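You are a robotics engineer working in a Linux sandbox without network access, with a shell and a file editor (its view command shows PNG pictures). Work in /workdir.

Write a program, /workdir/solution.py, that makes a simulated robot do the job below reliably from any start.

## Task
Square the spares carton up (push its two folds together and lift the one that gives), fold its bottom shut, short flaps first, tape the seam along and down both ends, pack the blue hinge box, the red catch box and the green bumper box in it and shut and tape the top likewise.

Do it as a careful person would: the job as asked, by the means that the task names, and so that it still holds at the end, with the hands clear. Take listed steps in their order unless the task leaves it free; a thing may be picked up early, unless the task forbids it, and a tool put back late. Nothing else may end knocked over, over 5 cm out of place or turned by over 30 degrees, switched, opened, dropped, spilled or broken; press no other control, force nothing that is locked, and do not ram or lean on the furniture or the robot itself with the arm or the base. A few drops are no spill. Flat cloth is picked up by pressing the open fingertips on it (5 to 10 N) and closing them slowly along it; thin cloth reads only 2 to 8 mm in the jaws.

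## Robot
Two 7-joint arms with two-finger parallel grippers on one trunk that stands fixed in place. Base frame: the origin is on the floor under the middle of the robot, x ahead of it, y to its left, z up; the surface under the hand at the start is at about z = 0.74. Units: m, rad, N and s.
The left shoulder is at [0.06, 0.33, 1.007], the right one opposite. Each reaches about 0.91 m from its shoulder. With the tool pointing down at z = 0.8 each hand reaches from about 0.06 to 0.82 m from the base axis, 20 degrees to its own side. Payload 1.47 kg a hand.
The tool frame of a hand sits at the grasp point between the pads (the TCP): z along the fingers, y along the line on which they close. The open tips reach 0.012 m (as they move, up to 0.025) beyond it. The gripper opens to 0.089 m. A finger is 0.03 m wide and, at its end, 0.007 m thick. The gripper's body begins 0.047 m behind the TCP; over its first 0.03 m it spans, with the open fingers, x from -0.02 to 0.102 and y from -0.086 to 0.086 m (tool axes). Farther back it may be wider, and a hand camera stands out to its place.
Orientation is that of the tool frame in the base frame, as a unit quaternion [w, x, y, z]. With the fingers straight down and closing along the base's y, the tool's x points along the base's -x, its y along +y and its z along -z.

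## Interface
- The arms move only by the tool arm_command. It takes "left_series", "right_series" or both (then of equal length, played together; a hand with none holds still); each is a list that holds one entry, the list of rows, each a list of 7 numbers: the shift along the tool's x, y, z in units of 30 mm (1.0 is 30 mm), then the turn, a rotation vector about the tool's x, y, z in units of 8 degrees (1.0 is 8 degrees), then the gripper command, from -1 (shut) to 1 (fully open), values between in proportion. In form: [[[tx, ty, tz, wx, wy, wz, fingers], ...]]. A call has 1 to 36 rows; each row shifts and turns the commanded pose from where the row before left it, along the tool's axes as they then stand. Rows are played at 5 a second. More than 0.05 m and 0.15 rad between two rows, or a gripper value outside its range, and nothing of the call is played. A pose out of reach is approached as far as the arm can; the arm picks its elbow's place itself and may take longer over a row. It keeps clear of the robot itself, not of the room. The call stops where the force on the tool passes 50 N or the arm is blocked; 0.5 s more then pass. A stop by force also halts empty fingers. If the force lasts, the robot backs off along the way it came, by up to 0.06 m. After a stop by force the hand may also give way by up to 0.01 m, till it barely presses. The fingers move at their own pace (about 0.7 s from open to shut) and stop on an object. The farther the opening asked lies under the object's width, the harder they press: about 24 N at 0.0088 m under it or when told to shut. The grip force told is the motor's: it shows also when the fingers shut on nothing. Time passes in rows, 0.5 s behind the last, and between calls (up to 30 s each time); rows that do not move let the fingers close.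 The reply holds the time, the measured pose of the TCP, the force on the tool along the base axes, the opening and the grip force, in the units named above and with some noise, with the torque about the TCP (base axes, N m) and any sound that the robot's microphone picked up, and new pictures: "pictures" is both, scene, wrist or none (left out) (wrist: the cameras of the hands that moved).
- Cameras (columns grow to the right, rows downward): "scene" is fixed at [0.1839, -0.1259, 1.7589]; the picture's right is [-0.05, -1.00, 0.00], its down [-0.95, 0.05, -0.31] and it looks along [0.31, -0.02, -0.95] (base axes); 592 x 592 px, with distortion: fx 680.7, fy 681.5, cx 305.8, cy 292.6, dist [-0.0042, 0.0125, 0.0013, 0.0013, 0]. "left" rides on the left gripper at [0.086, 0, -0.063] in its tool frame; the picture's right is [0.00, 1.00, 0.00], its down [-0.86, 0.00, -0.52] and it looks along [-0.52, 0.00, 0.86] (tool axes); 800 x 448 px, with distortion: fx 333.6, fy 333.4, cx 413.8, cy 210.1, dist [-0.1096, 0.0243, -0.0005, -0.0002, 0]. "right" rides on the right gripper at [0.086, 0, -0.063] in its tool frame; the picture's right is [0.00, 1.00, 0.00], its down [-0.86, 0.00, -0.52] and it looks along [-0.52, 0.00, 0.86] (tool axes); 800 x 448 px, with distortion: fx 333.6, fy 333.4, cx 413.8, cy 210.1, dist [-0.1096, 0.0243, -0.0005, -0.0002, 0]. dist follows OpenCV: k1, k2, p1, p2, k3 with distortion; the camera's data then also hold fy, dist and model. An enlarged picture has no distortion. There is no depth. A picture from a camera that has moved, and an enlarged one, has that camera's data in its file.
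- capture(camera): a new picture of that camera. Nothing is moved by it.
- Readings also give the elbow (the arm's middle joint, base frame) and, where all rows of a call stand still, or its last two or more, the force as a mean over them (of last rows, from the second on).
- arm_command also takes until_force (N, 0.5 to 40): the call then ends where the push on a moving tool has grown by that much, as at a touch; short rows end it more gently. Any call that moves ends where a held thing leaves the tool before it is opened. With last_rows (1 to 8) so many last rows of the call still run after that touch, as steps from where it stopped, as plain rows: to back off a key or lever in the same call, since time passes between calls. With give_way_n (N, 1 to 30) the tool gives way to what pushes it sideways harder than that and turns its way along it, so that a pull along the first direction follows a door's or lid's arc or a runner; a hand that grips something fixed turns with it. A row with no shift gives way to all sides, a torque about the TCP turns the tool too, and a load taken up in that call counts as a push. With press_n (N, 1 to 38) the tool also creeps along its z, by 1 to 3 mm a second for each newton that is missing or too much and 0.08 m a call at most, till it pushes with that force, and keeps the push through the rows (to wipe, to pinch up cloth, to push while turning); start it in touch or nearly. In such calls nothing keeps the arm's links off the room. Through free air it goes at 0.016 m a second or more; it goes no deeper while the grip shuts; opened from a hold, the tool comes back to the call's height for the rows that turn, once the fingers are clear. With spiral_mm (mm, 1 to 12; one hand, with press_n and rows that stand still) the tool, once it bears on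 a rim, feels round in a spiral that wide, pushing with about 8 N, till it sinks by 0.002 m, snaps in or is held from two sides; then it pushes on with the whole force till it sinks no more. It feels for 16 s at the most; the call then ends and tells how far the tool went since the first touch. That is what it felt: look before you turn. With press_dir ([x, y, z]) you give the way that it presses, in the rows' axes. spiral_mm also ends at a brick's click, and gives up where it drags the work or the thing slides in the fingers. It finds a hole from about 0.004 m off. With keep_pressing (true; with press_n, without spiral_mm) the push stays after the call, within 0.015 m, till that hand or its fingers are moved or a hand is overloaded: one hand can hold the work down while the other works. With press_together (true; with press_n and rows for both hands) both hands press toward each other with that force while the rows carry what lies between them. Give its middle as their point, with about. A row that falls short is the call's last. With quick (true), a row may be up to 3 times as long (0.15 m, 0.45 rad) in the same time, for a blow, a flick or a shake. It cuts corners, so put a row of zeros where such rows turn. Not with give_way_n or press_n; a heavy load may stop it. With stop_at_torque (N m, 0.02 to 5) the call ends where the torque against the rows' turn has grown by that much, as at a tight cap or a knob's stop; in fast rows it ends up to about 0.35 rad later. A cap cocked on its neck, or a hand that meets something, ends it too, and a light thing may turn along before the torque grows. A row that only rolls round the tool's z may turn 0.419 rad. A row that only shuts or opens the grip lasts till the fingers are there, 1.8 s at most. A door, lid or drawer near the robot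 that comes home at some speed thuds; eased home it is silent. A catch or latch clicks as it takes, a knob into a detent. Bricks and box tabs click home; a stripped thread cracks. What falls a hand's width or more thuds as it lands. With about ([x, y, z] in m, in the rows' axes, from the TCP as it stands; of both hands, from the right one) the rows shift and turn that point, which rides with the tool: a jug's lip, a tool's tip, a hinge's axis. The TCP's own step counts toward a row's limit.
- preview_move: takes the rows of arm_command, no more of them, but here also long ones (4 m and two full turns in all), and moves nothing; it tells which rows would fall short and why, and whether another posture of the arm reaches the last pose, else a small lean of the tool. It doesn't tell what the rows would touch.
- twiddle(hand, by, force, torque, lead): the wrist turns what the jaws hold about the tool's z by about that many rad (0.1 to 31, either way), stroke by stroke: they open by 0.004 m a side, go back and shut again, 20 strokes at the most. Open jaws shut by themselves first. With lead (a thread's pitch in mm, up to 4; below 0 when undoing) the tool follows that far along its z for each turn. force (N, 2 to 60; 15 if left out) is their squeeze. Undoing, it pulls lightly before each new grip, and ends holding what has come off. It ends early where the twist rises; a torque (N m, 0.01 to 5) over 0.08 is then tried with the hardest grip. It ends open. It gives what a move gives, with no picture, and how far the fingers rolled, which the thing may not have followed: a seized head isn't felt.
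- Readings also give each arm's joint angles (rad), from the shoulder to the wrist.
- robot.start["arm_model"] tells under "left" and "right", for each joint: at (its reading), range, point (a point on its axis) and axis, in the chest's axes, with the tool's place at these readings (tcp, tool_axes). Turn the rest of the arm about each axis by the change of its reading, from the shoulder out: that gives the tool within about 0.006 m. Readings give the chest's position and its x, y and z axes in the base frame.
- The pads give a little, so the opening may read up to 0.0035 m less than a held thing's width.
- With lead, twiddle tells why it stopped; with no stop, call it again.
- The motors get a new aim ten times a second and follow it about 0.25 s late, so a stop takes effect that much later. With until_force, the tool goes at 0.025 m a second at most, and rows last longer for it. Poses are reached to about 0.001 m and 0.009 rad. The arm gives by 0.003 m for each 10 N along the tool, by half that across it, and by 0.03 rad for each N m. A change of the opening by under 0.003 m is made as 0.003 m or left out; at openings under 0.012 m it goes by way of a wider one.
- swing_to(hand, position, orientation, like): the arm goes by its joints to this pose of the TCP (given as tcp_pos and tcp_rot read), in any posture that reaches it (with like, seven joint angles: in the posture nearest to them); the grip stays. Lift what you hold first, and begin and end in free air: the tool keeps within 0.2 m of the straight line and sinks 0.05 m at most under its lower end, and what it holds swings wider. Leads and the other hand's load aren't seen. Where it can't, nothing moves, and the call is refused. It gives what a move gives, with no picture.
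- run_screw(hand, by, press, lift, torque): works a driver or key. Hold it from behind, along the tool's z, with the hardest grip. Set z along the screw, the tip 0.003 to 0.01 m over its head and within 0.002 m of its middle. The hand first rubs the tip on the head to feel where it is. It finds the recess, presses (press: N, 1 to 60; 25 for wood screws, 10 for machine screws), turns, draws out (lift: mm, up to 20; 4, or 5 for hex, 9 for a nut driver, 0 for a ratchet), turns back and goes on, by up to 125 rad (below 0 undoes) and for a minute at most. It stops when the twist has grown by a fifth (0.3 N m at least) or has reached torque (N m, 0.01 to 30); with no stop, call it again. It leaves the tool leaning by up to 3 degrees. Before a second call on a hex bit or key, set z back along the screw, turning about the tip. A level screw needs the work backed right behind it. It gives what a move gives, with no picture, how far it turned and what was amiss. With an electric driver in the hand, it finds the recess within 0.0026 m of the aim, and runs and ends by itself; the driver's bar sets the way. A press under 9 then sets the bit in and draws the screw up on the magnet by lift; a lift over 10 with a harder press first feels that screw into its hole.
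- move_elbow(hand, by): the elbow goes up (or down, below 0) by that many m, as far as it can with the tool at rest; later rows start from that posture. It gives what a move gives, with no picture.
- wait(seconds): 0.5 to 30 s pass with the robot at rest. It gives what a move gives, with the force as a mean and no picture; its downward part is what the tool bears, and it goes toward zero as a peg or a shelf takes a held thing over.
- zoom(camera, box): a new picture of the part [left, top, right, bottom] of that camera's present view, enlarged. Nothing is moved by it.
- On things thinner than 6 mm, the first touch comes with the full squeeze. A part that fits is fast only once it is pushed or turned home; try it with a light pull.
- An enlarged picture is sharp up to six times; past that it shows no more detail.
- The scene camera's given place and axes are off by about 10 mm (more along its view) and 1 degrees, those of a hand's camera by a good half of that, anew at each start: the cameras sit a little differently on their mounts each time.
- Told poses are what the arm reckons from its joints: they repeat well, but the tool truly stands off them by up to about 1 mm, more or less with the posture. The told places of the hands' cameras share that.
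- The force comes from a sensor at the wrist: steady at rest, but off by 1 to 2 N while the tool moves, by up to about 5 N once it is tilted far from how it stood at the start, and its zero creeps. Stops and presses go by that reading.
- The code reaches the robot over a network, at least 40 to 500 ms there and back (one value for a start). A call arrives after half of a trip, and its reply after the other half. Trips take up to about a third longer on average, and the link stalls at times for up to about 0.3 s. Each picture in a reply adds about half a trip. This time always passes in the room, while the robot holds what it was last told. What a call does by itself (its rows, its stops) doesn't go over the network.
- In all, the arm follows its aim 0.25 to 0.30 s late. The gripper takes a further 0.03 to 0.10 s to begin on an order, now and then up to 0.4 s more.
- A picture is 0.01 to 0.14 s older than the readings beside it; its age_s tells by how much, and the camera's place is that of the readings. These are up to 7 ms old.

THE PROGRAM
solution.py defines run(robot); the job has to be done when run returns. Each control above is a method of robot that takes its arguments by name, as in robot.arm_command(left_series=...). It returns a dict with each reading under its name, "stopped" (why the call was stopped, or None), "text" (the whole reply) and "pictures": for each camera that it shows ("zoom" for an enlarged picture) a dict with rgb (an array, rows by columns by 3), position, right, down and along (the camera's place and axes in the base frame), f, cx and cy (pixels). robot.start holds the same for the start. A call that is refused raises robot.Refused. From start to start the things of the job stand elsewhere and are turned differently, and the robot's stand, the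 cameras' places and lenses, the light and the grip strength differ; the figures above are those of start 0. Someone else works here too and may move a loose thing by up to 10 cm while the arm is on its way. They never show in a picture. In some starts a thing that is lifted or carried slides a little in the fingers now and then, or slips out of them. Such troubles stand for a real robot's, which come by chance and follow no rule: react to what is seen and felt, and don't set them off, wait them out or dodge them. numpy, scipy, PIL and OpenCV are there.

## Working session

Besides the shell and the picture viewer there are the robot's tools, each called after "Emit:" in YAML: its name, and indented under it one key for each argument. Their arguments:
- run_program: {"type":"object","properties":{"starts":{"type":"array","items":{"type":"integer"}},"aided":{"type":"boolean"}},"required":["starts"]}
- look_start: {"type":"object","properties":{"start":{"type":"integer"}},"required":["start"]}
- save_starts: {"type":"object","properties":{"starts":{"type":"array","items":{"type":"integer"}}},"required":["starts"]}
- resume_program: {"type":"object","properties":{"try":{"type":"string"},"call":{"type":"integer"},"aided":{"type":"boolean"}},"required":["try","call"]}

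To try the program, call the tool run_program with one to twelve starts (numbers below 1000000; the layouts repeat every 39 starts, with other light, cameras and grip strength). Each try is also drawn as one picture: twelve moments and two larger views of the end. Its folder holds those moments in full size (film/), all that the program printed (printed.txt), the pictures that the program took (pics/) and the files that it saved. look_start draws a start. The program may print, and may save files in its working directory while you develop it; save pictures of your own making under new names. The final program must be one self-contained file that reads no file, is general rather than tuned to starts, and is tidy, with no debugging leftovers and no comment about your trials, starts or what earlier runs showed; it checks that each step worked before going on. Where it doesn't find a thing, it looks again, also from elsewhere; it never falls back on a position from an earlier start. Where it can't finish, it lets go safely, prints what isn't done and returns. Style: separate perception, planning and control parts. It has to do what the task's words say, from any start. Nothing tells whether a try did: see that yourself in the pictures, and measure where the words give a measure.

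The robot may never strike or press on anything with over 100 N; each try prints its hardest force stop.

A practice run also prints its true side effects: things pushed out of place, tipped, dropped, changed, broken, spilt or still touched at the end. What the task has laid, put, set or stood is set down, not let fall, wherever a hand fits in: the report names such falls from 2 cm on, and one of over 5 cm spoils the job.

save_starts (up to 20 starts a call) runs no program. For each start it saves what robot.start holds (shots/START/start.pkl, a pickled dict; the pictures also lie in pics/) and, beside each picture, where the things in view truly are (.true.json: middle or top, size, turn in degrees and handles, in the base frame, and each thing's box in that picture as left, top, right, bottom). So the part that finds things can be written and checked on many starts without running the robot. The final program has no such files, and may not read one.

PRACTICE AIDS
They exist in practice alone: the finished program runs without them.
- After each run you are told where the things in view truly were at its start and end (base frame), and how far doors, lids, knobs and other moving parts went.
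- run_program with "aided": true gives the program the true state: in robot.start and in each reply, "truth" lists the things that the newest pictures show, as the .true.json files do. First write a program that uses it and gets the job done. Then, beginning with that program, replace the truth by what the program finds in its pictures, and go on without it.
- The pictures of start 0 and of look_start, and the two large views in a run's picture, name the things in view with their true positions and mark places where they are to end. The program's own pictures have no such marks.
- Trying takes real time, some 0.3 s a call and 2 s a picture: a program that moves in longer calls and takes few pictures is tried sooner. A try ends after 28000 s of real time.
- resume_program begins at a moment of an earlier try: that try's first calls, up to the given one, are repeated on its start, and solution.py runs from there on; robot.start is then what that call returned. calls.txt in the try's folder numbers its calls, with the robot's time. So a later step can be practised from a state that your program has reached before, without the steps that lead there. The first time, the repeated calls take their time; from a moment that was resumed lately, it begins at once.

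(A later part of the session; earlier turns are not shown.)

```bash
cd /workdir && cat prog/p2_planning.py
```

```text
# ======================================================================================
# Planning: the arms' kinematics
# ======================================================================================

USUAL_POSTURE = np.array([0.0, 0.3, 0.0, 1.6, 0.0, 1.2, 0.0])


class ArmModel:
    """Tells which poses an arm reaches, and which way round its wrist has to turn to get there."""

    def __init__(self, start, hand):
        data = start["arm_model"][hand]
        origin, chest = np.array(start["chest position"]), np.array(start["chest axes"])
        self.zero = np.array(data["at"])
        self.low, self.high = np.array(data["range"]).T
        self.low[5] = -0.35  # the arm does not follow a line on which its wrist would flip over
        self.points = origin + np.array(data["point"]) @ chest
        self.axes = np.array([unit(axis) for axis in data["axis"]]) @ chest
        x, _, z = np.array(data["tool_axes"]) @ chest
        self.tool = Pose(origin + np.array(data["tcp"]) @ chest, frame(z, x))
        self.shoulder = self.points[0]

    def chain(self, joints):
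        """The tool's pose, and a point on each joint's axis and that axis."""
        turn, shift = np.eye(3), np.zeros(3)
        points, axes = np.empty((7, 3)), np.empty((7, 3))
        for i, angle in enumerate(joints - self.zero):
            points[i], axes[i] = turn @ self.points[i] + shift, turn @ self.axes[i]
            step = rotation(axes[i] * angle)
            turn, shift = step @ turn, step @ (shift - points[i]) + points[i]
        return Pose(turn @ self.tool.p + shift, turn @ self.tool.R), points, axes

    def solve(self, goal, joints, rounds=50):
        """The joint angles for `goal` that are found from `joints`, elbow high, and the error that is left."""
        for i in range(rounds):
            tool, points, axes = self.chain(joints)
            error = np.r_[goal.p - tool.p, 0.3 * rotation_vector(goal.R @ tool.R.T)]
            jacobian = np.vstack([np.cross(axes, tool.p - points).T, 0.3 * axes.T])
            inverse = jacobian.T @ np.linalg.inv(jacobian @ jacobian.T + 1e-4 * np.eye(6))
            step = inverse @ error * min(1.0, 0.1 / (norm(error) + 1e-9))
            if i < 0.7 * rounds:
                wish = np.maximum(0, self.low + 0.4 - joints) - np.maximum(0, joints - self.high + 0.4)
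                wish[:3] += 0.5 * np.cross(axes[:3], points[3] - points[:3])[:, 2]
                step += wish - inverse @ jacobian @ wish
            joints = np.clip(joints + step * min(1.0, 0.4 / (abs(step).max() + 1e-9)), self.low, self.high)
        return joints, norm(error)

    def posture(self, goal, near=USUAL_POSTURE):
        """The best joint angles for `goal` near the given ones, and the error that is left."""
        def cost(solution):
            joints, error = solution
            leeway = min(0.3, (joints - self.low).min(), (self.high - joints).min())
            return 1000 * error + abs(joints - near) @ [1, 1, 1, 1, 0.7, 0.5, 0.2] - 5 * leeway
        return min((self.solve(goal, np.r_[near[:4], np.clip(near[4] + roll, -3, 3), near[5], twist])
                    for roll in (0, 1.5, -1.5) for twist in (-2, 0, 2)), key=cost)

    def reaches(self, goal, leeway=0.025):
        """Whether `goal` is in reach, with some length of arm and some turn of the joints to spare."""
        joints, error = self.posture(goal.moved(unit(goal.p - self.shoulder) * leeway))
        return error < 1e-3 and min((joints - self.low).min(), (self.high - joints).min()) > 0.15

    def within_reach(self, goal):
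        """`goal`, drawn in toward the shoulder if the arm is too short for it."""
        inward = unit((self.shoulder - goal.p) * [1, 1, 0])
        while norm(goal.backed(0.2).p - self.shoulder) > 0.62 and not self.reaches(goal, 0.01):
            goal = goal.moved(inward * 0.03)
        return goal

    def transit(self, start, goal, joints, goal_joints):
        """Rows along the straight line to `goal`, turned as the joints would turn the tool; or None."""
        count = 2
        while count < 100:
            rows = [Pose(start.p + (goal.p - start.p) * s, self.chain(joints + (goal_joints - joints) * s)[0].R, goal.gap)
                    for s in np.arange(1, count) / count] + [goal]
            turns = [norm(rotation_vector(a.R.T @ b.R)) for a, b in zip([start] + rows, rows)]
            if norm(goal.p - start.p) / count < 0.045 and max(turns) < 0.14:
                return rows
            count += 1 + count // 6
        return None


def is_contorted(joints, planned):
    """Whether the wrist has gone round the other way than planned, or the shoulder has wound itself up."""
    return abs(joints[4] - planned[4]) > 2.5 or abs(joints[0] - joints[2]) > 2.6


# ======================================================================================
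# Planning: where the work is done, and where to look from
# ======================================================================================

# The carton's places: at each of them both arms reach all that they have to do there.
FOR_SQUARING = Carton(LYING, np.array([0.525, -0.03]), rad(-109), FLAT_CORNER)
FOR_TURNING = Carton(LYING, np.array([0.50, -0.06]), rad(-102))
FOR_TAPING = Carton(BOTTOM_UP, np.array([0.44, -0.18]), rad(-127))
LOOK_BEARING = {"left": rad(75), "right": rad(-60)}
ASIDE = {"left": Pose(np.array([0.34, 0.47, 1.12]), leaning(-X, 0.0), OPEN),
         "right": Pose(np.array([0.40, -0.42, 1.06]), leaning(-X, 0.0), OPEN)}


def look_pose(target, bearing, out, up):
    """The pose whose camera, `out` from the target toward `bearing` and `up` above it, looks at it."""
    axes = leaning(-level(bearing), math.atan2(out, up) - CAMERA_PITCH)
    return Pose(target + level(bearing) * out + Z * up - axes @ CAMERA_PLACE, axes, OPEN)


def looks_at(target, turn=0.0, out=0.27, up=0.33):
    """Poses for both hands to look at something from either side; `turn` brings them round toward the robot."""
    target = np.clip(target, [0.38, -0.25, TABLE], [0.58, 0.1, 1.0])
    return {hand: look_pose(target, LOOK_BEARING[hand] - SIDE[hand] * turn, out, up) for hand in HANDS}


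def overviews(ahead):
    """Poses from which the two cameras see the table from above, `ahead` of the robot."""
    return {hand: look_pose(on_table([ahead, y]), 0.0, 0.0, 0.48) for hand, y in (("left", 0.18), ("right", -0.33))}


# ======================================================================================
# Planning: the carton
# ======================================================================================

SQUEEZE_GAP, CLAMP_GAP, STRADDLE_GAP = 0.05, 0.06, 0.065
CLAMP_SLOPE = rad(35)


def next_slide(carton):
    """The flat carton after one more slide toward the place for squaring; a wide turn takes two."""
    turn = wrap(FOR_SQUARING.heading - carton.heading)
    heading = carton.heading + (turn if abs(turn) < rad(60) else turn / 2)
    return replace(FOR_SQUARING, xy=(FOR_SQUARING.middle - level(heading) * WIDTH / 2)[:2], heading=heading)


def drag_path(carton, goal):
    """Each hand's waypoints for sliding the carton to `goal`, pressed flat under its shut fingertips."""
    carton = replace(carton, corner=FLAT_CORNER)
    turn = wrap(goal.heading - carton.heading)
    skew = -pi / 2 - turn / 2 - carton.heading  # keeps the hands side by side all the way
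    spread = 1 / max(abs(cos(skew)) / 0.14, abs(sin(skew)) / 0.10)
    stages = [(carton.middle, carton.heading)]
    stages += [(goal.middle, carton.heading + turn * s) for s in np.linspace(0, 1, 2 + int(abs(turn) / rad(10)))]
    paths = {}
    for hand in HANDS:
        axes = leaning(level(SIDE[hand] * rad(25)), rad(22), level(-SIDE[hand] * rad(20)))
        paths[hand] = [fingertips_at(middle + level(heading + skew) * SIDE[hand] * spread + Z * 0.012, axes, SHUT)
                       for middle, heading in stages]
    return paths


def at_fold(carton, hand, lean, distance=0.0):
    """The hand behind its fold of the lying carton, the heels of its fingertips on the table.

    The lean sets how high the leading edges of the fingertips are.
    """
    inward = -SIDE[hand] * carton.along
    fold = on_table(carton.xy) - inward * (LENGTH / 2 + (WIDTH if hand == "right" else 0.0))
    edge = fold - inward * distance + Z * 2 * FINGER_HALF_WIDTH * sin(lean)
    return fingertips_at(edge, leaning(inward, lean), SQUEEZE_GAP, x=-FINGER_HALF_WIDTH)


def lifted_fold(carton, corner):
    """Where the fold that gives is when the carton has opened to the angle `corner`."""
    return on_table(carton.xy, CARD) + carton.along * (LENGTH / 2 + WIDTH * cos(corner)) + Z * WIDTH * sin(corner)


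def lift_path(carton, touching, squeeze, corners):
    """Each hand's waypoints, from the poses where they touch the folds; `squeeze` eases as the carton opens."""
    paths = {hand: [] for hand in HANDS}
    for corner in corners:
        share = np.interp(corner, np.radians([4, 7, 10, 15, 25, 40]), [1.0, 0.9, 0.73, 0.45, 0.23, 0.08])
        below_fold = np.interp(corner, np.radians([25, 50]), [0.0, 0.004])
        rise = lifted_fold(carton, corner) - lifted_fold(carton, FLAT_CORNER) - Z * below_fold
        paths["left"].append(touching["left"].moved(carton.along * squeeze * share))
        paths["right"].append(touching["right"].moved(rise - carton.along * squeeze * share))
    return paths


def backstop(carton, corner):
    """The left hand at the foot of its end wall, leaning back so that the wall can come over."""
    lean, lift = rad(44), 0.002
    height = 2 * FINGER_HALF_WIDTH * sin(lean) + lift - CARD
    inward = min(0.014, (height * cos(corner) - CARD) / sin(corner))
    return at_fold(carton, "left", lean, -inward).moved(Z * lift)


def straddle(carton, corner, pressing):
    """The right hand astride the lifted fold: one finger behind the end wall, the other over the upper wall."""
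    lean = rad(25)
    axes = leaning(-carton.along, lean, carton.across)
    depth = STRADDLE_GAP * sin(lean) + pressing
    tip = (lifted_fold(carton, corner) + (carton.along + Z) * CARD
           - Z * depth - carton.along * depth * min(math.tan(lean), 1 / math.tan(corner)))
    return fingertips_at(tip, axes, STRADDLE_GAP, y=math.copysign(STRADDLE_GAP / 2, axes[:, 1] @ carton.along))


def clamp(middle, heading, roll, spread=0.0):
    """Both hands with their fingertips on the end walls, or `spread` away; they turn the carton by `roll`."""
    up = Z * cos(roll) + level(heading + pi / 2) * sin(roll)
    poses = {}
    for hand in HANDS:
        outward = SIDE[hand] * level(heading)
        axes = frame(-outward * cos(CLAMP_SLOPE) - up * sin(CLAMP_SLOPE), -up)
        poses[hand] = fingertips_at(middle + outward * (LENGTH / 2 + CARD + spread), axes, CLAMP_GAP,
                                    x=-FINGER_HALF_WIDTH)
    return poses


def next_carry(carton, stance):
    """The carton after one more carry on its way to stand for taping, and the angles between which the hands roll."""
    same, swapped = carton.flaps, np.roll(carton.flaps, 4)
    if carton.stance == stance:
        return replace(FOR_TAPING, stance=stance, flaps=same), np.radians([15, 15])
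    if carton.stance == BOTTOM_UP:
        return replace(FOR_TURNING, flaps=swapped), np.radians([20, -70])
    if stance == BOTTOM_UP:
        return replace(FOR_TAPING, flaps=swapped), np.radians([-68, 22])
    return replace(FOR_TURNING, stance=UPRIGHT, flaps=same), np.radians([45, -45])


def carry_path(carton, goal, rolls, spread):
    """Each hand's waypoints for taking the clamped carton to just above `goal`, rolling from one angle to the other."""
    turn = wrap(goal.heading - carton.heading)
    height = 0.16 if rolls[0] != rolls[1] else carton.middle[2] - TABLE + 0.015
    stages = [clamp(on_table(carton.xy + (goal.xy - carton.xy) * s, height), carton.heading + turn * s,
                    rolls[0] + (rolls[1] - rolls[0]) * s, spread) for s in np.linspace(0, 1, 13)]
    return together(stages + [clamp(goal.middle + Z * 0.008, goal.heading, rolls[1], spread)])


def on_flap(wall, angle, radius, axes, side=1):
    """Shut fingertips on the outer (1) or inner (-1) side of a wall's upper flap, `radius` from the crease."""
    flap = flap_of(wall, angle)
    _, face, way = flap.axes.T
    clear = CARD / 2 + FINGER_HALF_WIDTH * abs(face @ axes[:, 0]) + FINGER_THICKNESS * abs(face @ axes[:, 1])
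    return fingertips_at(flap.middle + way * (radius - FLAP / 2) + face * side * clear, axes, SHUT)


def on_short_flaps(carton, angle):
    walls = {hand: carton.walls()[i] for hand, i in SHORT_FLAPS.items()}
    return {hand: on_flap(wall, angle, 0.052, leaning(-wall.axes[:, 1], rad(20))) for hand, wall in walls.items()}


def on_long_flaps(carton, angle, radius=0.05):
    walls = {hand: carton.walls()[i] for hand, i in LONG_FLAPS.items()}
    return {hand: on_flap(wall, angle, radius, leaning(-wall.axes[:, 1], rad(40), -carton.along))
            for hand, wall in walls.items()}


def inside_long_flaps(carton, angle):
    walls = {hand: carton.walls()[i] for hand, i in LONG_FLAPS.items()}
    return {hand: on_flap(wall, angle, 0.056, leaning(-wall.axes[:, 1], rad(22), -carton.along), side=-1)
            for hand, wall in walls.items()}


def sweep(poses_at, start, end):
    """Each hand's path through the poses that belong to the angles from `start` to `end`."""
    return together([poses_at(angle) for angle in np.linspace(start, end, 2 + int(abs(end - start) / rad(12)))])


def together(stages):
    """Each hand's path through a list of poses for both."""
    return {hand: [stage[hand] for stage in stages] for hand in stages[0]}


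def shifted(poses, shift):
    return {hand: pose.moved(shift) for hand, pose in poses.items()}


def parted(poses, carton, distance):
    """The poses with each hand that much farther out toward its end of the carton."""
    return {hand: pose.moved(SIDE[hand] * carton.along * distance) for hand, pose in poses.items()}


# ======================================================================================
# Planning: the tape gun
# ======================================================================================

# The hand in the gun's axes. It leans so that the handle rests against its body and the gun cannot droop.
GUN_HOLD = Pose(GUN_GRIP, leaning(X, rad(47), X))
GUN_GAP = 0.05


def above_gun(gun):
    return gun.place.then(GUN_HOLD).moved(Z * 0.12).backed(0.03).opened(OPEN)


def taping_pose(carton, hold, along, up, tilt, across=0.0):
    """The hand's pose with the roller `along` the seam and `up` from its middle; the handle leads by `tilt`."""
    nose = -Z * cos(tilt) - carton.along * sin(tilt)
    axes = frame(carton.across, nose)
    roller = carton.top + carton.along * along + carton.across * across + Z * up
    return Pose(roller + axes @ (hold.p - GUN_ROLLER), axes @ hold.R)


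def carrying_pose(carton):
    """The hand's pose with the gun hanging nose down between its place and the carton, and higher than that."""
    return taping_pose(carton, GUN_HOLD, 0.20, 0.07, rad(20), 0.09)


# ======================================================================================
# Planning: the boxes
# ======================================================================================

PACKING_DEPTH, MOVING_DEPTH = 0.013, 0.024  # how far below a box's top the fingertips go
PACKING_LEAN = rad(9)  # keeps the camera clear of the carton's side
FINGER_ROOM = 0.008
HOVER = 0.10  # the height above a grasp from which the hand takes a last look
# Where the boxes go along the carton, in turn, and how far the hand rolls to keep its knuckles off the end wall.
SLOTS = [(-0.060, rad(22)), (0.062, rad(-22)), (0.002, 0.0)]


@dataclass(frozen=True)
class Grasp:
    """A way to take a box: the hand, the turn of its camera from the box's length, its lean and its depth."""
    hand: str
    turn: float
    lean: float
    depth: float

    def width(self, box):
        return box.size[1 if abs(sin(self.turn)) < 0.5 else 0]

    def pose(self, box):
        ahead = level(box.heading + self.turn)
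        height = max(box.size[2] - self.depth, 0.006 + FINGER_HALF_WIDTH * sin(self.lean))
        tips = on_table(box.xy, height) + ahead * 0.012 * sin(self.lean)
        pose = fingertips_at(tips, leaning(ahead, self.lean, ahead), self.width(box))
        return pose.opened(min(self.width(box) + 2 * FINGER_ROOM, OPEN))


def distance_to_box(point, box):
    offset = abs(rotation(Z * box.heading)[:2, :2].T @ (point[:2] - box.xy))
    return norm(np.maximum(offset - np.array(box.size[:2]) / 2, 0))


def finger_clearance(grasp, box, others):
    """How near the open fingers come to the other boxes."""
    pose = grasp.pose(box)
    ahead = level(box.heading + grasp.turn)
    corners = [on_table(box.xy) + pose.R[:, 1] * side * (pose.gap / 2 + 0.02) + ahead * x
               for side in (-1, 1) for x in (FINGER_HALF_WIDTH, 0.0, -FINGER_HALF_WIDTH - 0.03 * sin(grasp.lean))]
    if grasp.lean > rad(45):  # the hand's body comes down to the boxes' height
        corners += [on_table(box.xy - [x, y] @ np.array([ahead, pose.R[:, 1]])[:, :2])
                    for x in (0.06, 0.09, 0.12) for y in (-0.03, 0.0, 0.03)]
    return min((distance_to_box(corner, other) for corner in corners for other in others), default=1.0)


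def choose_grasp(box, others, models, hands, turns, leans, depth):
    """The most upright grasp that is in reach and has room for the fingers, or None."""
    def awkwardness(grasp):
        outward = unit(on_table(box.xy) - on_table(models[grasp.hand].shoulder))
        return grasp.lean + 0.1 * hands.index(grasp.hand) - 0.1 * level(box.heading + grasp.turn) @ outward
    for grasp in sorted((Grasp(*way, depth) for way in itertools.product(hands, turns, leans)), key=awkwardness):
        if grasp.width(box) < OPEN - 0.01 and finger_clearance(grasp, box, others) > 0.003 and all(
                models[grasp.hand].reaches(pose) for pose in (grasp.pose(box), grasp.pose(box).moved(Z * HOVER))):
            return grasp
    return None


def packing_grasp(box, others, models):
    return choose_grasp(box, others, models, ("left",), (0.0, pi), [PACKING_LEAN], PACKING_DEPTH)


def moving_grasp(box, others, models):
    return choose_grasp(box, others, models, HANDS, np.radians([0, 180, 90, -90]), np.radians([10, 25, 40, 52]), MOVING_DEPTH)


def in_the_way(box, carton):
    """Whether the box lies where the carton is to be slid and squared, or where the left hand works at it."""
    goal = FOR_SQUARING
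    start = replace(carton, corner=FLAT_CORNER).middle if carton.stance == LYING else goal.middle
    discs = [(start + (goal.middle - start) * s, 0.222) for s in np.linspace(0, 1, 8)]
    discs += [(goal.middle - goal.along * distance, 0.065) for distance in (0.20, 0.25, 0.30)]
    return any(distance_to_box(middle, box) < radius for middle, radius in discs)


def parking(box, grasp, others, carton, models):
    """The box at the nearest free place beside the work, where the left hand can take it later; or None."""
    places = [replace(box, xy=np.array([x, y]), heading=rad(10) - grasp.turn)
              for x in np.arange(0.39, 0.70, 0.015) for y in np.arange(0.15, 0.311, 0.02)]
    for place in sorted(places, key=lambda place: norm(place.xy - box.xy) - 2 * place.xy[1]):
        if (not in_the_way(place, carton) and all(norm(place.xy - other.xy) > 0.115 for other in others)
                and all(models[grasp.hand].reaches(grasp.pose(place).moved(Z * up)) for up in (0.0, HOVER))):
            return place
    return None


def pull_path(box, model):
    """Where shut fingertips press on a far box, and where they draw it to; they lean no more than they must."""
    outward = unit(on_table(box.xy) - on_table(model.shoulder))

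    def pose_at(point):
        poses = [fingertips_at(point, leaning(outward, rad(lean), outward), SHUT, x=-FINGER_HALF_WIDTH)
                 for lean in range(10, 61, 10)]
        return next(filter(model.reaches, poses), poses[-1])
    top = on_table(box.xy, box.size[2]) + outward * 0.004
    return pose_at(top), pose_at(top - outward * 0.15)


def packing_path(carton, grasp, box, slot):
    """The hand's poses above the carton, and when the box that it holds meets the carton's floor."""
    along, roll = slot
    placed = replace(box, xy=carton.xy + carton.along[:2] * along, heading=carton.heading + pi / 2 - grasp.turn)
    pose = grasp.pose(placed).moved(Z * 2 * CARD)
    edge = on_table(placed.xy, 2 * CARD) + carton.along * math.copysign(box.size[1] / 2, roll)
    turn = rotation(carton.across * roll)
    pose = Pose(edge + turn @ (pose.p - edge), turn @ pose.R)
    return pose.moved(Z * 0.19 - carton.along * 0.03 * np.sign(roll)), pose


def spreading_pose(carton):
    """Shut fingertips between the two boxes at the carton's ends."""
    tips = on_table(carton.xy, 0.021) + carton.along * SLOTS[2][0]
    return fingertips_at(tips, leaning(carton.across, PACKING_LEAN, carton.across), SHUT)
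```

```bash
cd /workdir && cat prog/p1_perception.py
```

```text
# ======================================================================================
# Perception: pictures
# ======================================================================================

# A colour's hue, how far that may stray, and its least strength, in the plane of
# log(red / green) and log(blue / green) that has the table's grey as its origin.
TINTS = {"card": (rad(-64), rad(17), 0.33), "red": (rad(-14), rad(24), 0.45),
         "blue": (rad(146), rad(32), 0.33), "green": (rad(-152), rad(32), 0.28)}


@dataclass
class Camera:
    """What is learnt about a hand's camera: how it sees grey, and how it truly sits on its mount."""
    grey: np.ndarray = None
    mount: np.ndarray = field(default_factory=lambda: np.zeros(6))


class View:
    """One picture from a hand's camera, taken with the TCP at `tool`."""

    def __init__(self, picture, camera, tool):
        self.picture, self.camera, self.tool = picture, camera, tool
        self.told = Pose(np.array(picture["position"]),
                         np.column_stack([picture["right"], picture["down"], picture["along"]]))
        self.lens = np.array([[picture["f"], 0, picture["cx"]], [0, picture["fy"], picture["cy"]], [0, 0, 1]])
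        self.distortion = np.array(picture["dist"])
        red, green, blue = cv2.split(np.log(cv2.GaussianBlur(picture["rgb"].astype(np.float32), (0, 0), 0.8) + 8))
        self.image = cv2.merge([red - green, blue - green, green])
        self.clear = self._beside_fingers()
        if camera.grey is None:
            camera.grey = self._table_grey()
        self.image[..., :2] -= camera.grey
        self._masks = {}

    def _beside_fingers(self):
        """1 where the hand's own fingers are not in the way."""
        clear = np.ones(self.image.shape[:2], np.float32)
        inner, tip = self.tool.gap / 2, tip_reach(self.tool.gap)
        for side in (-1, 1):
            corners = np.array([(x * FINGER_HALF_WIDTH, side * (inner + y), z) for x in (-1, 1)
                                for y, z in ((0, tip), (0.008, tip), (0, -0.04), (0.03, -0.04))])
            pixels = self.project(self.tool.p + corners @ self.tool.R.T)
            cv2.fillConvexPoly(clear, cv2.convexHull(pixels.astype(np.int32)), 0)
        clear[-25:] = 0
        size = 25 if self.camera.mount.any() else 65
        return cv2.erode(clear, cv2.getStructuringElement(cv2.MORPH_ELLIPSE, (size, size)))

    def _table_grey(self):
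        ground = np.array([on_table(xy) for xy in grid((0.36, 0.74), (-0.6, 0.34), 0.01)])
        pixels = self.project(ground)
        tints = self.sample(self.image, pixels[self.sample(self.clear, pixels) == 1])[:, :2]
        return np.median(tints[np.linalg.norm(tints - [0, -0.06], axis=1) < 0.2], axis=0)

    @property
    def eye(self):
        return self.told.nudged(self.camera.mount)

    def project(self, points, eye=None):
        """The pixels at which points appear; those far outside the picture are only told to be outside."""
        eye = eye or self.eye
        local = (points - eye.p) @ eye.R
        x, y = np.moveaxis(np.clip(local[..., :2] / np.maximum(local[..., 2:], 1e-3), -1.6, 1.6), -1, 0)
        k1, k2, p1, p2, k3 = self.distortion
        r = x * x + y * y
        scale = 1 + r * (k1 + r * (k2 + r * k3))
        bent = np.stack([x * scale + 2 * p1 * x * y + p2 * (r + 2 * x * x),
                         y * scale + 2 * p2 * x * y + p1 * (r + 2 * y * y)], -1)
        return bent * np.diag(self.lens)[:2] + self.lens[:2, 2]

    def point_at(self, pixel, height):
        """The point that is seen at a pixel, if it lies `height` above the table."""
        x, y = cv2.undistortPoints(np.array([[pixel]], float), self.lens, self.distortion).ravel()
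        eye = self.eye
        ray = eye.R @ [x, y, 1]
        return eye.p + ray * (TABLE + height - eye.p[2]) / min(ray[2], -1e-3)

    @staticmethod
    def sample(image, pixels, outside=0.0):
        columns, rows = np.moveaxis(pixels, -1, 0)
        layers = [map_coordinates(layer, [rows, columns], order=1, cval=outside) for layer in cv2.split(image)]
        return layers[0] if len(layers) == 1 else np.stack(layers, -1)

    def mask(self, colour):
        """1 where the picture has this colour, 0 where it has not, 0.5 where a finger hides it."""
        if colour not in self._masks:
            hue, stray, least = TINTS[colour]
            a, b = cv2.split(cv2.GaussianBlur(self.image, (0, 0), 0.8))[:2]
            has = (abs(wrap(np.arctan2(b, a) - hue)) < stray) & (np.hypot(a, b) > least)
            self._masks[colour] = np.where(self.clear > 0, has, 0.5).astype(np.float32)
        return self._masks[colour]

    def shows(self, colour, points):
        return self.sample(self.mask(colour), self.project(points), outside=0.5)

    def patches(self, colour):
        """The convex outlines of the patches of this colour."""
        joined = cv2.morphologyEx((self.mask(colour) == 1).astype(np.uint8), cv2.MORPH_CLOSE, np.ones((5, 5), np.uint8))
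        contours, _ = cv2.findContours(joined, cv2.RETR_EXTERNAL, cv2.CHAIN_APPROX_SIMPLE)
        hulls = [cv2.convexHull(contour).astype(np.float32) for contour in contours]
        return [hull for hull in hulls if cv2.contourArea(hull) > 100]


def grid(xs, ys, step):
    return np.array(list(itertools.product(np.arange(xs[0], xs[1] + 1e-9, step), np.arange(ys[0], ys[1] + 1e-9, step))))


def centroid(hull):
    moments = cv2.moments(hull)
    return np.array([moments["m10"], moments["m01"]]) / moments["m00"]


# ======================================================================================
# Perception: fitting a shape to the edges in pictures
# ======================================================================================

EDGE_STEP = 0.005
CLEAR_EDGE = 0.05  # the change of colour from pixel to pixel that counts as an edge


@lru_cache(None)
def edges_of(half):
    """Points on a block's edges in its own axes, the way each edge runs, and the two faces that meet there."""
    if half[2] == 0:
        angles = np.arange(0, 2 * pi, 0.5 * EDGE_STEP / half[0])
        return [(level(a) * half[0], level(a + pi / 2), np.zeros(3)) for a in angles]
    return [(faces * half + run * place, run, faces)
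            for run, length in zip(np.eye(3), half) if length > CARD / 2
            for faces in np.array(list(itertools.product((-1, 0, 1), repeat=3))) if np.all(abs(faces) == 1 - run)
            for place in np.linspace(-length, length, 4 + int(2 * length / EDGE_STEP))[1:-1]]


def hidden(points, owners, blocks, eye):
    """Which points a block other than their own hides from `eye`."""
    behind = np.zeros(len(points), bool)
    for i, block in enumerate(blocks):
        if block.half[2] > 0:
            start, way = (points - block.middle) @ block.axes, (eye - points) @ block.axes + 1e-9
            crossings = (np.array([-1, 1])[:, None, None] * (block.half + 0.0004) - start) / way
            enter, leave = crossings.min(0).max(1), crossings.max(0).min(1)
            behind |= (enter < leave) & (leave > 0) & (owners != i)
    return behind


class Contour:
    """The points on the blocks' edges that stand out against what lies behind them in a view."""

    def __init__(self, view, blocks, only=None):
        self.view = view
        eye, parts = view.eye.p, []
        for i in range(len(blocks)) if only is None else only:
            local, run, faces = edge_table(tuple(blocks[i].half))
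            facing = (faces * ((eye - blocks[i].middle) @ blocks[i].axes) > blocks[i].half) & (faces != 0)
            keep = (facing.sum(1) == 1) | ~faces.any(1)
            parts.append((np.full(keep.sum(), i), local[keep], run[keep]))
        self.owners, self.local, run = map(np.concatenate, zip(*parts))
        points = self.points(blocks)
        pixels = view.project(points)
        along = view.project(self.points(blocks, run * 0.001)) - pixels
        outward = view.project(self.points(blocks, self.local * 0.02)) - pixels
        normals = along[:, ::-1] * [1, -1] / (np.linalg.norm(along, axis=1, keepdims=True) + 1e-9)
        normals *= np.sign((normals * outward).sum(1, keepdims=True))
        keep = (view.sample(view.clear, pixels) == 1) & ~hidden(points, self.owners, blocks, eye)
        self.owners, self.local, self.pixels, self.normals = (a[keep] for a in (self.owners, self.local, pixels, normals))

    def points(self, blocks, shift=0.0):
        middles, axes = np.array([b.middle for b in blocks]), np.array([b.axes for b in blocks])
        return middles[self.owners] + np.einsum("nij,nj->ni", axes[self.owners], self.local + shift)

    def search(self, colour, reach):
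        """For each point, how far out the likeliest edge within `reach` pixels lies, and how clear it is (0 to 1)."""
        steps = np.arange(-reach - 2, reach + 3)
        pixels = self.pixels[:, None] + self.normals[:, None] * steps[:, None]
        profile = self.view.sample(self.view.image, pixels, outside=np.nan)
        slope = np.nan_to_num(profile[:, 2:] - profile[:, :-2]) / 2
        strength = np.maximum(-slope[..., :2] @ level(TINTS[colour][0])[:2], 0)
        # Card also stands out against card, by its shade; the other things are darker than the table.
        strength += 0.6 * (abs(slope[..., 2]) if colour == "card" else np.maximum(slope[..., 2], 0))
        before, here, after = strength[:, :-2], strength[:, 1:-1], strength[:, 2:]
        clearness = np.minimum(here / CLEAR_EDGE, 1) * ((here >= before) & (here > after))
        best = np.arange(len(here)), (clearness * here ** 0.3 / (1 + (steps[2:-2] / reach) ** 2)).argmax(1)
        between = (after - before)[best] / (2 * np.maximum(2 * here - before - after, 1e-6)[best])
        return steps[2:-2][best[1]] + np.clip(between, -0.5, 0.5), clearness[best]

    def support(self, colour):
        """For each point, how well the picture bears it out (0 to 1)."""
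        offsets, clearness = self.search(colour, 3)
        return clearness ** 2 * np.exp(-(offsets / 2.0) ** 2)


@lru_cache(None)
def edge_table(half):
    return [np.array(column) for column in zip(*edges_of(half))]


def fit(views, thing, colour, spread, reaches=(12, 8, 5, 3, 3), cameras=()):
    """Moves `thing` onto its edges in the views; `spread` tells how far each of its parameters may be off.

    The mounts of the given cameras are corrected along with it.
    Returns the thing, and the share of its contour that the views bear out.
    """
    count = len(spread)
    start = np.concatenate([thing.parameters()] + [np.zeros(6) for _ in cameras])
    spread = np.concatenate([spread] + [MOUNT_SPREAD for _ in cameras])
    values = np.concatenate([thing.parameters()] + [camera.mount for camera in cameras])

    def blocks_at(v):
        for i, camera in enumerate(cameras):
            camera.mount = v[count + 6 * i:count + 6 * i + 6]
        return thing.with_parameters(v[:count]).blocks()

    def shifts(v):
        blocks = blocks_at(v)
        return np.concatenate([((c.view.project(c.points(blocks)) - c.pixels) * c.normals).sum(1) for c in contours])

    for reach in reaches:
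        contours = [Contour(view, blocks_at(values)) for view in views]
        offsets, clearness = map(np.concatenate, zip(*(contour.search(colour, reach) for contour in contours)))
        jacobian = np.column_stack([shifts(values + step) for step in np.diag(spread * 0.001)]) / 0.001
        step = np.zeros(len(values))
        for _ in range(8):
            weights = 0.1 * clearness ** 2 / (1 + ((offsets - jacobian @ step) / (0.3 * reach)) ** 2) ** 2
            step = np.linalg.solve(jacobian.T @ (jacobian * weights[:, None]) + np.eye(len(values)),
                                   jacobian.T @ (weights * offsets) - (values - start) / spread)
        values = values + step * spread
    support = np.concatenate([Contour(view, blocks_at(values)).support(colour) for view in views])
    return thing.with_parameters(values[:count]), support.sum() / max(len(support), 30)


MOUNT_SPREAD = np.array([0.008, 0.008, 0.02, 0.014, 0.014, 0.014])


def best_placement(views, colour, points, pivot, spots, turns):
    """The spot for `pivot`, and the turn about it, that put the most of `points` on this colour; and that share."""
    shifts = np.c_[spots - pivot[:2], np.zeros(len(spots))][:, None]
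    shares = np.array([np.mean([view.shows(colour, pivot + (points - pivot) @ rotation(Z * turn).T + shifts).mean(1)
                                for view in views], axis=0) for turn in turns])
    turn, spot = np.unravel_index(shares.argmax(), shares.shape)
    return spots[spot], turns[turn], shares.max()


# ======================================================================================
# Perception: the things
# ======================================================================================

SURE, CERTAIN = 0.55, 0.68  # a fit that the views bear out this well is trusted; no better one is sought
TABLE_SPOTS = grid((0.2, 0.9), (-0.5, 0.4), 0.016)


def best_of(fits):
    return max(fits, key=lambda found: found[1], default=(None, 0.0))


def place_carton(views, guess, spots, turns):
    """The guessed carton at the place where its colour is seen, and how much of it has that colour there."""
    points = np.vstack([block.points([(-1, -0.33, 0.33, 1), (0,), (-1, 1)], inset=0.01) for block in guess.blocks()])
    xy, turn, share = best_placement(views, "card", points, on_table(guess.xy), spots, turns)
    return replace(guess, xy=xy, heading=guess.heading + turn), share


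def spot_flat_carton(views):
    """Roughly where the flat carton lies, but not which way round."""
    return place_carton(views, Carton(LYING, np.zeros(2), 0.0, FLAT_CORNER), TABLE_SPOTS, np.radians(np.arange(0, 180, 6)))


def find_flat_carton(views, cameras):
    """The flat carton, whose slots tell which way round it lies. The cameras are calibrated on it."""
    found, _ = spot_flat_carton(views)
    turned = replace(found, xy=2 * found.middle[:2] - found.xy, heading=found.heading - pi)

    def calibrate(carton):
        return fit(views, carton, "card", np.r_[0.02, 0.02, 0.2, np.full(9, 0.002)], (30, 20, 14, 9, 6, 4, 3, 3), cameras)
    return calibrate(best_of(map(calibrate, (found, turned)))[0])


def fit_carton(views, guess, reaches=(12, 8, 5, 3, 3)):
    """The carton as it is near the guess, its upper flaps at whatever angles they have."""
    lying = guess.stance == LYING
    spread = np.r_[0.02, 0.02, 0.2, 0.2 if lying else 0.06, np.full(4, 0.03 if lying else 0.15), np.full(4, 0.03)]
    carton, _ = fit(views, guess, "card", spread, reaches)
    for i in () if lying else (0, 2, 1, 3):
        carton = max((carton.with_flap(i, angle) for angle in np.radians(np.arange(-72, 94, 3))),
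                     key=lambda trial: flap_support(views, trial, i) - 8 * abs(trial.flaps[i] - guess.flaps[i]))
    return fit(views, carton, "card", spread, (5, 3, 3))


def flap_support(views, carton, i):
    blocks = carton.blocks()
    face = blocks[4 + i].points([np.linspace(-1, 1, 7), (0,), (0, 1)], inset=0.004)
    return sum((Contour(view, blocks, [4 + i]).support("card") - 0.4).sum() - 4 * (view.shows("card", face) == 0).sum()
               for view in views)


def find_carton(views, guesses):
    """The carton, which should be like the first guess but may be like another, and may have moved."""
    first = guesses[0]
    if first.stance == LYING:
        guesses = guesses + [replace(first, corner=rad(corner)) for corner in (2, 25, 45, 65, 85)]
    else:
        guesses = guesses + [first.with_flap(0, rad(50)).with_flap(2, rad(50))]
    found = fit_carton(views, first)
    for guess in guesses + [None, None]:
        if found[1] > CERTAIN:
            break
        if guess:
            guess, _ = place_carton(views, guess, guess.xy + grid((-0.27, 0.27), (-0.27, 0.27), 0.015),
                                    np.radians(np.arange(-42, 43, 7)))
        found = best_of([found, fit_carton(views, guess or found[0], (30, 20, 14, 9, 6, 4, 3))])
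    return found


def tape_contrast(view, points, aside):
    """By how much the picture is more orange at the points than to either side of them; 0 where it does not show them."""
    pixels = [view.project(points + aside * offset) for offset in (-0.01, 0.01, -0.042, 0.042)]
    tints = [view.sample(view.image, where)[:, :2] for where in pixels]
    redder, bluer = ((tints[0] + tints[1] - tints[2] - tints[3]) / 2).T
    shown = np.all([view.sample(view.clear, where) == 1 for where in pixels], axis=0)
    return shown * (redder + 0.5 * np.maximum(-bluer, 0))


def find_tape(views, carton):
    """For the seam and for each end wall below it, the share of it that shows tape."""
    stretches = [(Z, carton.top + np.outer(np.linspace(-0.09, 0.09, 13), carton.along))]
    stretches += [(outward, carton.top + outward * (LENGTH / 2 + CARD) - np.outer(np.linspace(0.016, 0.04, 5), Z))
                  for outward in (-carton.along, carton.along)]
    return [np.mean(np.max([tape_contrast(view, points, carton.across) * (unit(view.eye.p - points[0]) @ outward > 0.25)
                            for view in views], axis=0) > 0.07) for outward, points in stretches]


def overlap(view, hull, box):
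    """How nearly a patch has the outline of the box (0 to 1)."""
    outline = cv2.convexHull(view.project(box.blocks()[0].corners()).astype(np.float32))
    common, _ = cv2.intersectConvexConvex(hull, outline)
    return common / (cv2.contourArea(hull) + cv2.contourArea(outline) - common)


def fit_box(view, guess, reaches=(8, 5, 3, 3)):
    return fit([view], guess, guess.colour, np.array([0.01, 0.01, 0.3]), reaches)


def find_box(views, colour, gun=None):
    """The box of this colour on the table, whichever face it lies on. The gun's red parts are passed over."""
    length, width, height = BOX_SIZES[colour]
    guesses = []
    for view in views:
        for hull in view.patches(colour):
            for size in ((length, width, height), (length, height, width), (width, height, length)):
                middle = view.point_at(centroid(hull), size[2] / 2)
                if (0.15 < middle[0] < 1.05 and -0.8 < middle[1] < 0.55
                        and not (gun and any(norm(middle - part.middle) < 0.05 for part in gun.blocks()))):
                    boxes = [Box(colour, middle[:2], heading, size) for heading in np.radians(np.arange(0, 180, 12))]
                    guesses += [(overlap(view, hull, box), view, hull, box) for box in boxes]
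    fits = []
    for _, view, hull, guess in sorted(guesses, key=lambda g: -g[0])[:15]:
        box, support = fit_box(view, guess)
        fits.append((box, support * overlap(view, hull, box) * (1.0 if box.size[2] == height else 0.7)))
    return best_of(fits)


def find_box_again(view, box):
    """The box as it lies now, if that is about where it did; glare may wash out a part of its colour."""
    seen, support = fit_box(view, box, (20, 12, 8, 5, 3, 3))
    return seen, support if seen.is_at(box, 0.008, rad(10)) else 0.0


def shows_inside(views, carton, colour):
    """Whether a box of this colour is seen inside the open carton."""
    inside = Block(on_table(carton.xy, 0.04), rotation(Z * carton.heading), np.array([LENGTH, WIDTH, 0.0]) / 2)
    points = inside.points([np.linspace(-1, 1, 40), np.linspace(-1, 1, 28), (0,)], inset=0.002)
    return any(((view.shows(colour, points) == 1) & ~hidden(points, -1, carton.blocks(), view.eye.p)).sum() > 12
               for view in views)


def find_gun(views):
    """The gun on the table, found by the red core of its roll and its red handle."""
    core, handle = Gun.lying(np.zeros(2), 0.0).blocks()
    points = np.vstack([core.middle + [level(a) * 0.03 for a in np.arange(0, 2 * pi, pi / 5)],
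                        handle.points([np.linspace(-1, 1, 10), (0,), (1,)], inset=0.004)])
    fits = []
    for view in views:
        spots = [view.point_at(centroid(hull), core.middle[2] - TABLE)[:2] for hull in view.patches("red")]
        if spots:
            xy, turn, share = best_placement([view], "red", points, core.middle, np.array(spots),
                                             np.radians(np.arange(0, 360, 2)))
            guess = Gun.lying(xy - (rotation(Z * turn) @ GUN_CORE.middle)[:2], turn)
            gun, support = fit([view], guess, "red", np.array([0.01, 0.01, 1e-4, 1e-4, 1e-4, 0.1]), (8, 5, 3, 3))
            fits.append((gun, support * share))
    return best_of(fits)


def find_gun_hold(view, hold):
    """Where the hand is in the axes of the gun that it holds about as `hold` says."""
    spread = np.array([0.01, 0.002, 0.01, 0.03, 0.2, 0.03])
    gun, support = best_of(fit([view], Gun(view.tool.then(guess.inverse())), "red", spread, (40, 25, 15, 8, 5, 3, 3))
                           for guess in [hold] + [hold.moved(X * slide) for slide in (-0.015, 0.015)])
    gun = gun.with_parameters(gun.nudge * [1, 0, 1, 0, 1, 0])  # it can only slide and turn in the plane of the jaws
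    return gun.place.inverse().then(view.tool), support
```

```bash
cd /workdir && cat prog/p3_control.py
```

```text
# ======================================================================================
# Control
# ======================================================================================

ROW_SECONDS, ROW_SHIFT, ROW_TURN, MOST_ROWS = 0.2, 0.03, rad(8), 36
TOUCHED, BLOCKED, TOO_FAR, DROPPED = "met something", "was blocked", "could not reach", "lost what it held"


class Arms:
    """Moves the two hands along paths given in the base frame, and keeps the latest readings."""

    def __init__(self, robot):
        self.robot = robot
        self.readings = dict(robot.start)
        self.models = {hand: ArmModel(robot.start, hand) for hand in HANDS}
        self.aim = {hand: self.pose(hand) for hand in HANDS}
        self.loads = {}  # the width of what a hand holds

    # ---- readings

    def _note(self, reply):
        self.readings.update(reply)
        return reply

    def pose(self, hand):
        w, x, y, z = self.readings[hand + "_tcp_rot"]
        return Pose(np.array(self.readings[hand + "_tcp_pos"]), Rotation.from_quat([x, y, z, w]).as_matrix(),
                    min(self.readings[hand + "_finger_gap"], OPEN))

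    def forces(self):
        return {hand: np.array(self.readings[hand + "_ft_force"]) for hand in HANDS}

    def joints(self, hand):
        return np.array(self.readings[hand + "_joint angles"])

    def picture(self, hand):
        return self._note(self.robot.capture(camera=hand))["pictures"][hand]

    def wait(self, seconds):
        self._note(self.robot.wait(seconds=seconds))

    # ---- playing rows

    def _settle(self, *hands):
        """Takes the measured poses as the commanded ones, as the robot does after a stop."""
        for hand in hands:
            self.aim[hand] = self.pose(hand).opened(self.aim[hand].gap)

    def _rows(self, hand, poses):
        rows = []
        for pose in poses:
            last = self.aim[hand]
            self.aim[hand] = pose = pose.opened(last.gap if pose.gap is None else pose.gap)
            shift = last.R.T @ (pose.p - last.p) / ROW_SHIFT
            turn = rotation_vector(last.R.T @ pose.R) / ROW_TURN
            rows.append([*shift.tolist(), *turn.tolist(), float(np.clip(2 * pose.gap / OPEN - 1, -1, 1))])
        return rows

    def _lost_a_load(self):
        before = len(self.loads)
        self.loads = {hand: width for hand, width in self.loads.items() if self.pose(hand).gap > width / 2}
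        return len(self.loads) < before

    def _play(self, paths, **options):
        """Plays one pose a row. Returns None, or why it ended early."""
        row, count = 0, len(next(iter(paths.values())))
        while row < count:
            series = {hand + "_series": [self._rows(hand, path[row:row + MOST_ROWS])] for hand, path in paths.items()}
            reply = self._note(self.robot.arm_command(pictures="none", **series, **options))
            stopped, too_far = reply["stopped"], "out of reach" in reply["text"]
            self._settle(*(HANDS if stopped else paths if too_far else ()))
            if self._lost_a_load():
                return DROPPED
            if not stopped:
                if too_far:
                    return TOO_FAR
                row += MOST_ROWS
            elif "left the tool" in stopped:  # also told when fingers merely cease to press on something
                row += max(int(re.search(r"row (\d+)", stopped).group(1)) - 1, 0)
            else:
                return TOUCHED if "as much as was asked" in stopped else BLOCKED
        return None

    # ---- moves

    def attempt(self, paths, speed=0.15, spin=0.6, hold=1, **options):
        """Goes through each hand's waypoints, the hands in step. Returns None, or why it ended early."""
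        paths = {hand: path if isinstance(path, list) else [path] for hand, path in paths.items()}
        rows = {hand: [] for hand in paths}
        here = {hand: self.aim[hand] for hand in paths}
        for i in range(max(map(len, paths.values()))):
            there = {hand: path[min(i, len(path) - 1)] for hand, path in paths.items()}
            turns = {hand: rotation_vector(here[hand].R.T @ there[hand].R) for hand in paths}
            seconds = max(max(norm(there[hand].p - here[hand].p) / speed, norm(turns[hand]) / spin) for hand in paths)
            steps = max(1, math.ceil(seconds / ROW_SECONDS))
            for hand in paths:
                a, b = here[hand], there[hand]
                rows[hand] += [Pose(a.p + (b.p - a.p) * s, a.R @ rotation(turns[hand] * s), b.gap)
                               for s in np.arange(1, steps + 1) / steps]
            here = there
        return self._play({hand: path + path[-1:] * hold for hand, path in rows.items()}, **options)

    def move(self, paths, **options):
        """As `attempt`, for paths that have to be followed to their end."""
        why = self.attempt(paths, **options)
        if why:
            raise Failure(f"a hand {why}")

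    def approach(self, paths, force=7.0):
        """Goes slowly along paths that should be free, but are not if something has been moved."""
        self.move(paths, speed=0.025, until_force=force)

    def touch(self, paths, force=3.0, speed=0.025):
        """Goes along the paths until a hand meets something. Tells whether one did."""
        why = self.attempt(paths, speed=speed, hold=0, until_force=force)
        if why in (TOO_FAR, DROPPED):
            raise Failure(f"a hand {why}")
        return why is not None

    def push(self, wanted, most, free=None, give=0.0006):
        """Shifts the hands in short steps until each pushes as wanted: {hand: [(direction, force), ...]}.

        No hand goes farther than `most`. `free` is what the hands felt before they touched,
        and `give` about how far they yield for each newton.
        """
        free, start = free or self.forces(), dict(self.aim)
        pushes = [(hand, way, force) for hand in wanted for way, force in wanted[hand]]
        slack = np.array([0.8 + 0.06 * force for _, _, force in pushes])
        gains, last = np.full(len(pushes), give), np.zeros(len(pushes))
        for _ in range(20):
            missing = np.array([force + (self.forces()[hand] - free[hand]) @ way for hand, way, force in pushes])
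            steps = np.clip(missing * gains, -0.006, 0.006) * (abs(missing) > slack)
            gains[steps * last < 0] /= 3
            last = np.where(steps == 0, last, steps)
            if abs(steps).max() < 0.0003:
                return
            goals = {hand: self.aim[hand] for hand in wanted}
            for (hand, way, _), step in zip(pushes, steps):
                goals[hand] = goals[hand].moved(way * step)
            if any(norm(goals[hand].p - start[hand].p) > most for hand in wanted):
                break
            self.move(goals, speed=0.03)
        if np.any(missing > 2 * slack):
            raise Failure("a hand found nothing to push on")

    def grip(self, hand, width):
        """Shuts the jaws. Tells whether they hold something of this width."""
        self._play({hand: [self.aim[hand].opened(SHUT)] * 3})
        if abs(self.pose(hand).gap - width) < 0.005:
            self.loads[hand] = width
        return hand in self.loads

    def release(self, hand, gap):
        self.loads.pop(hand, None)
        self._play({hand: [self.aim[hand].opened(gap)] * 3})

    def set_down(self, hand, pose, gap):
        """Lowers what the hand holds from just above `pose` until it stands, and opens the jaws to `gap`."""
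        self.touch({hand: pose.moved(-Z * 0.012).opened(None)}, force=2.5, speed=0.015)
        self.release(hand, gap)

    # ---- through free air

    def rise(self, hands, height, speed=0.2):
        """Lifts those of the hands that are lower straight up to `height`, as far as their reach allows."""
        low = {hand: self.models[hand].within_reach(self.aim[hand].at_height(height))
               for hand in hands if self.aim[hand].p[2] < height - 0.005}
        why = low and self.attempt(low, speed=speed, hold=0)
        if why in (BLOCKED, DROPPED):
            raise Failure(f"a hand {why}")

    def travel(self, goals):
        """Goes straight to the goals, each wrist turning the way round that its joints allow."""
        planned = {hand: self.models[hand].posture(goal, self.joints(hand))[0] for hand, goal in goals.items()}
        paths = {hand: self.models[hand].transit(self.aim[hand], goal, self.joints(hand), planned[hand])
                 for hand, goal in goals.items()}
        why = TOO_FAR
        if all(paths.values()):
            count = max(map(len, paths.values()))
            why = self._play({hand: path + path[-1:] * (count + 2 - len(path)) for hand, path in paths.items()})
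        if why in (BLOCKED, DROPPED):
            raise Failure(f"a hand {why}")
        for hand, goal in goals.items():
            if why:
                self.swing(hand, goal)
            elif hand not in self.loads and is_contorted(self.joints(hand), planned[hand]):
                with suppress(Failure):
                    self.swing(hand, goal)
            self._settle(hand)

    def go_over(self, goals, height):
        """Rises to `height`, and travels at no less to above the goals."""
        self.rise(goals, height)
        self.travel({hand: self.models[hand].within_reach(goal.at_height(max(goal.p[2], height)))
                     for hand, goal in goals.items()})

    def swing(self, hand, goal):
        """Goes to `goal` by the joints, into the arm's usual posture."""
        x, y, z, w = Rotation.from_matrix(goal.R).as_quat().tolist()
        like, _ = self.models[hand].posture(goal)
        try:
            self._note(self.robot.swing_to(hand=hand, position=goal.p.tolist(), orientation=[w, x, y, z],
                                           like=like.tolist()))
        except self.robot.Refused as refusal:
            raise Failure(f"the {hand} arm found no way ({refusal})") from None
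        self._settle(hand)
        self.move({hand: goal})
        self._settle(hand)
```

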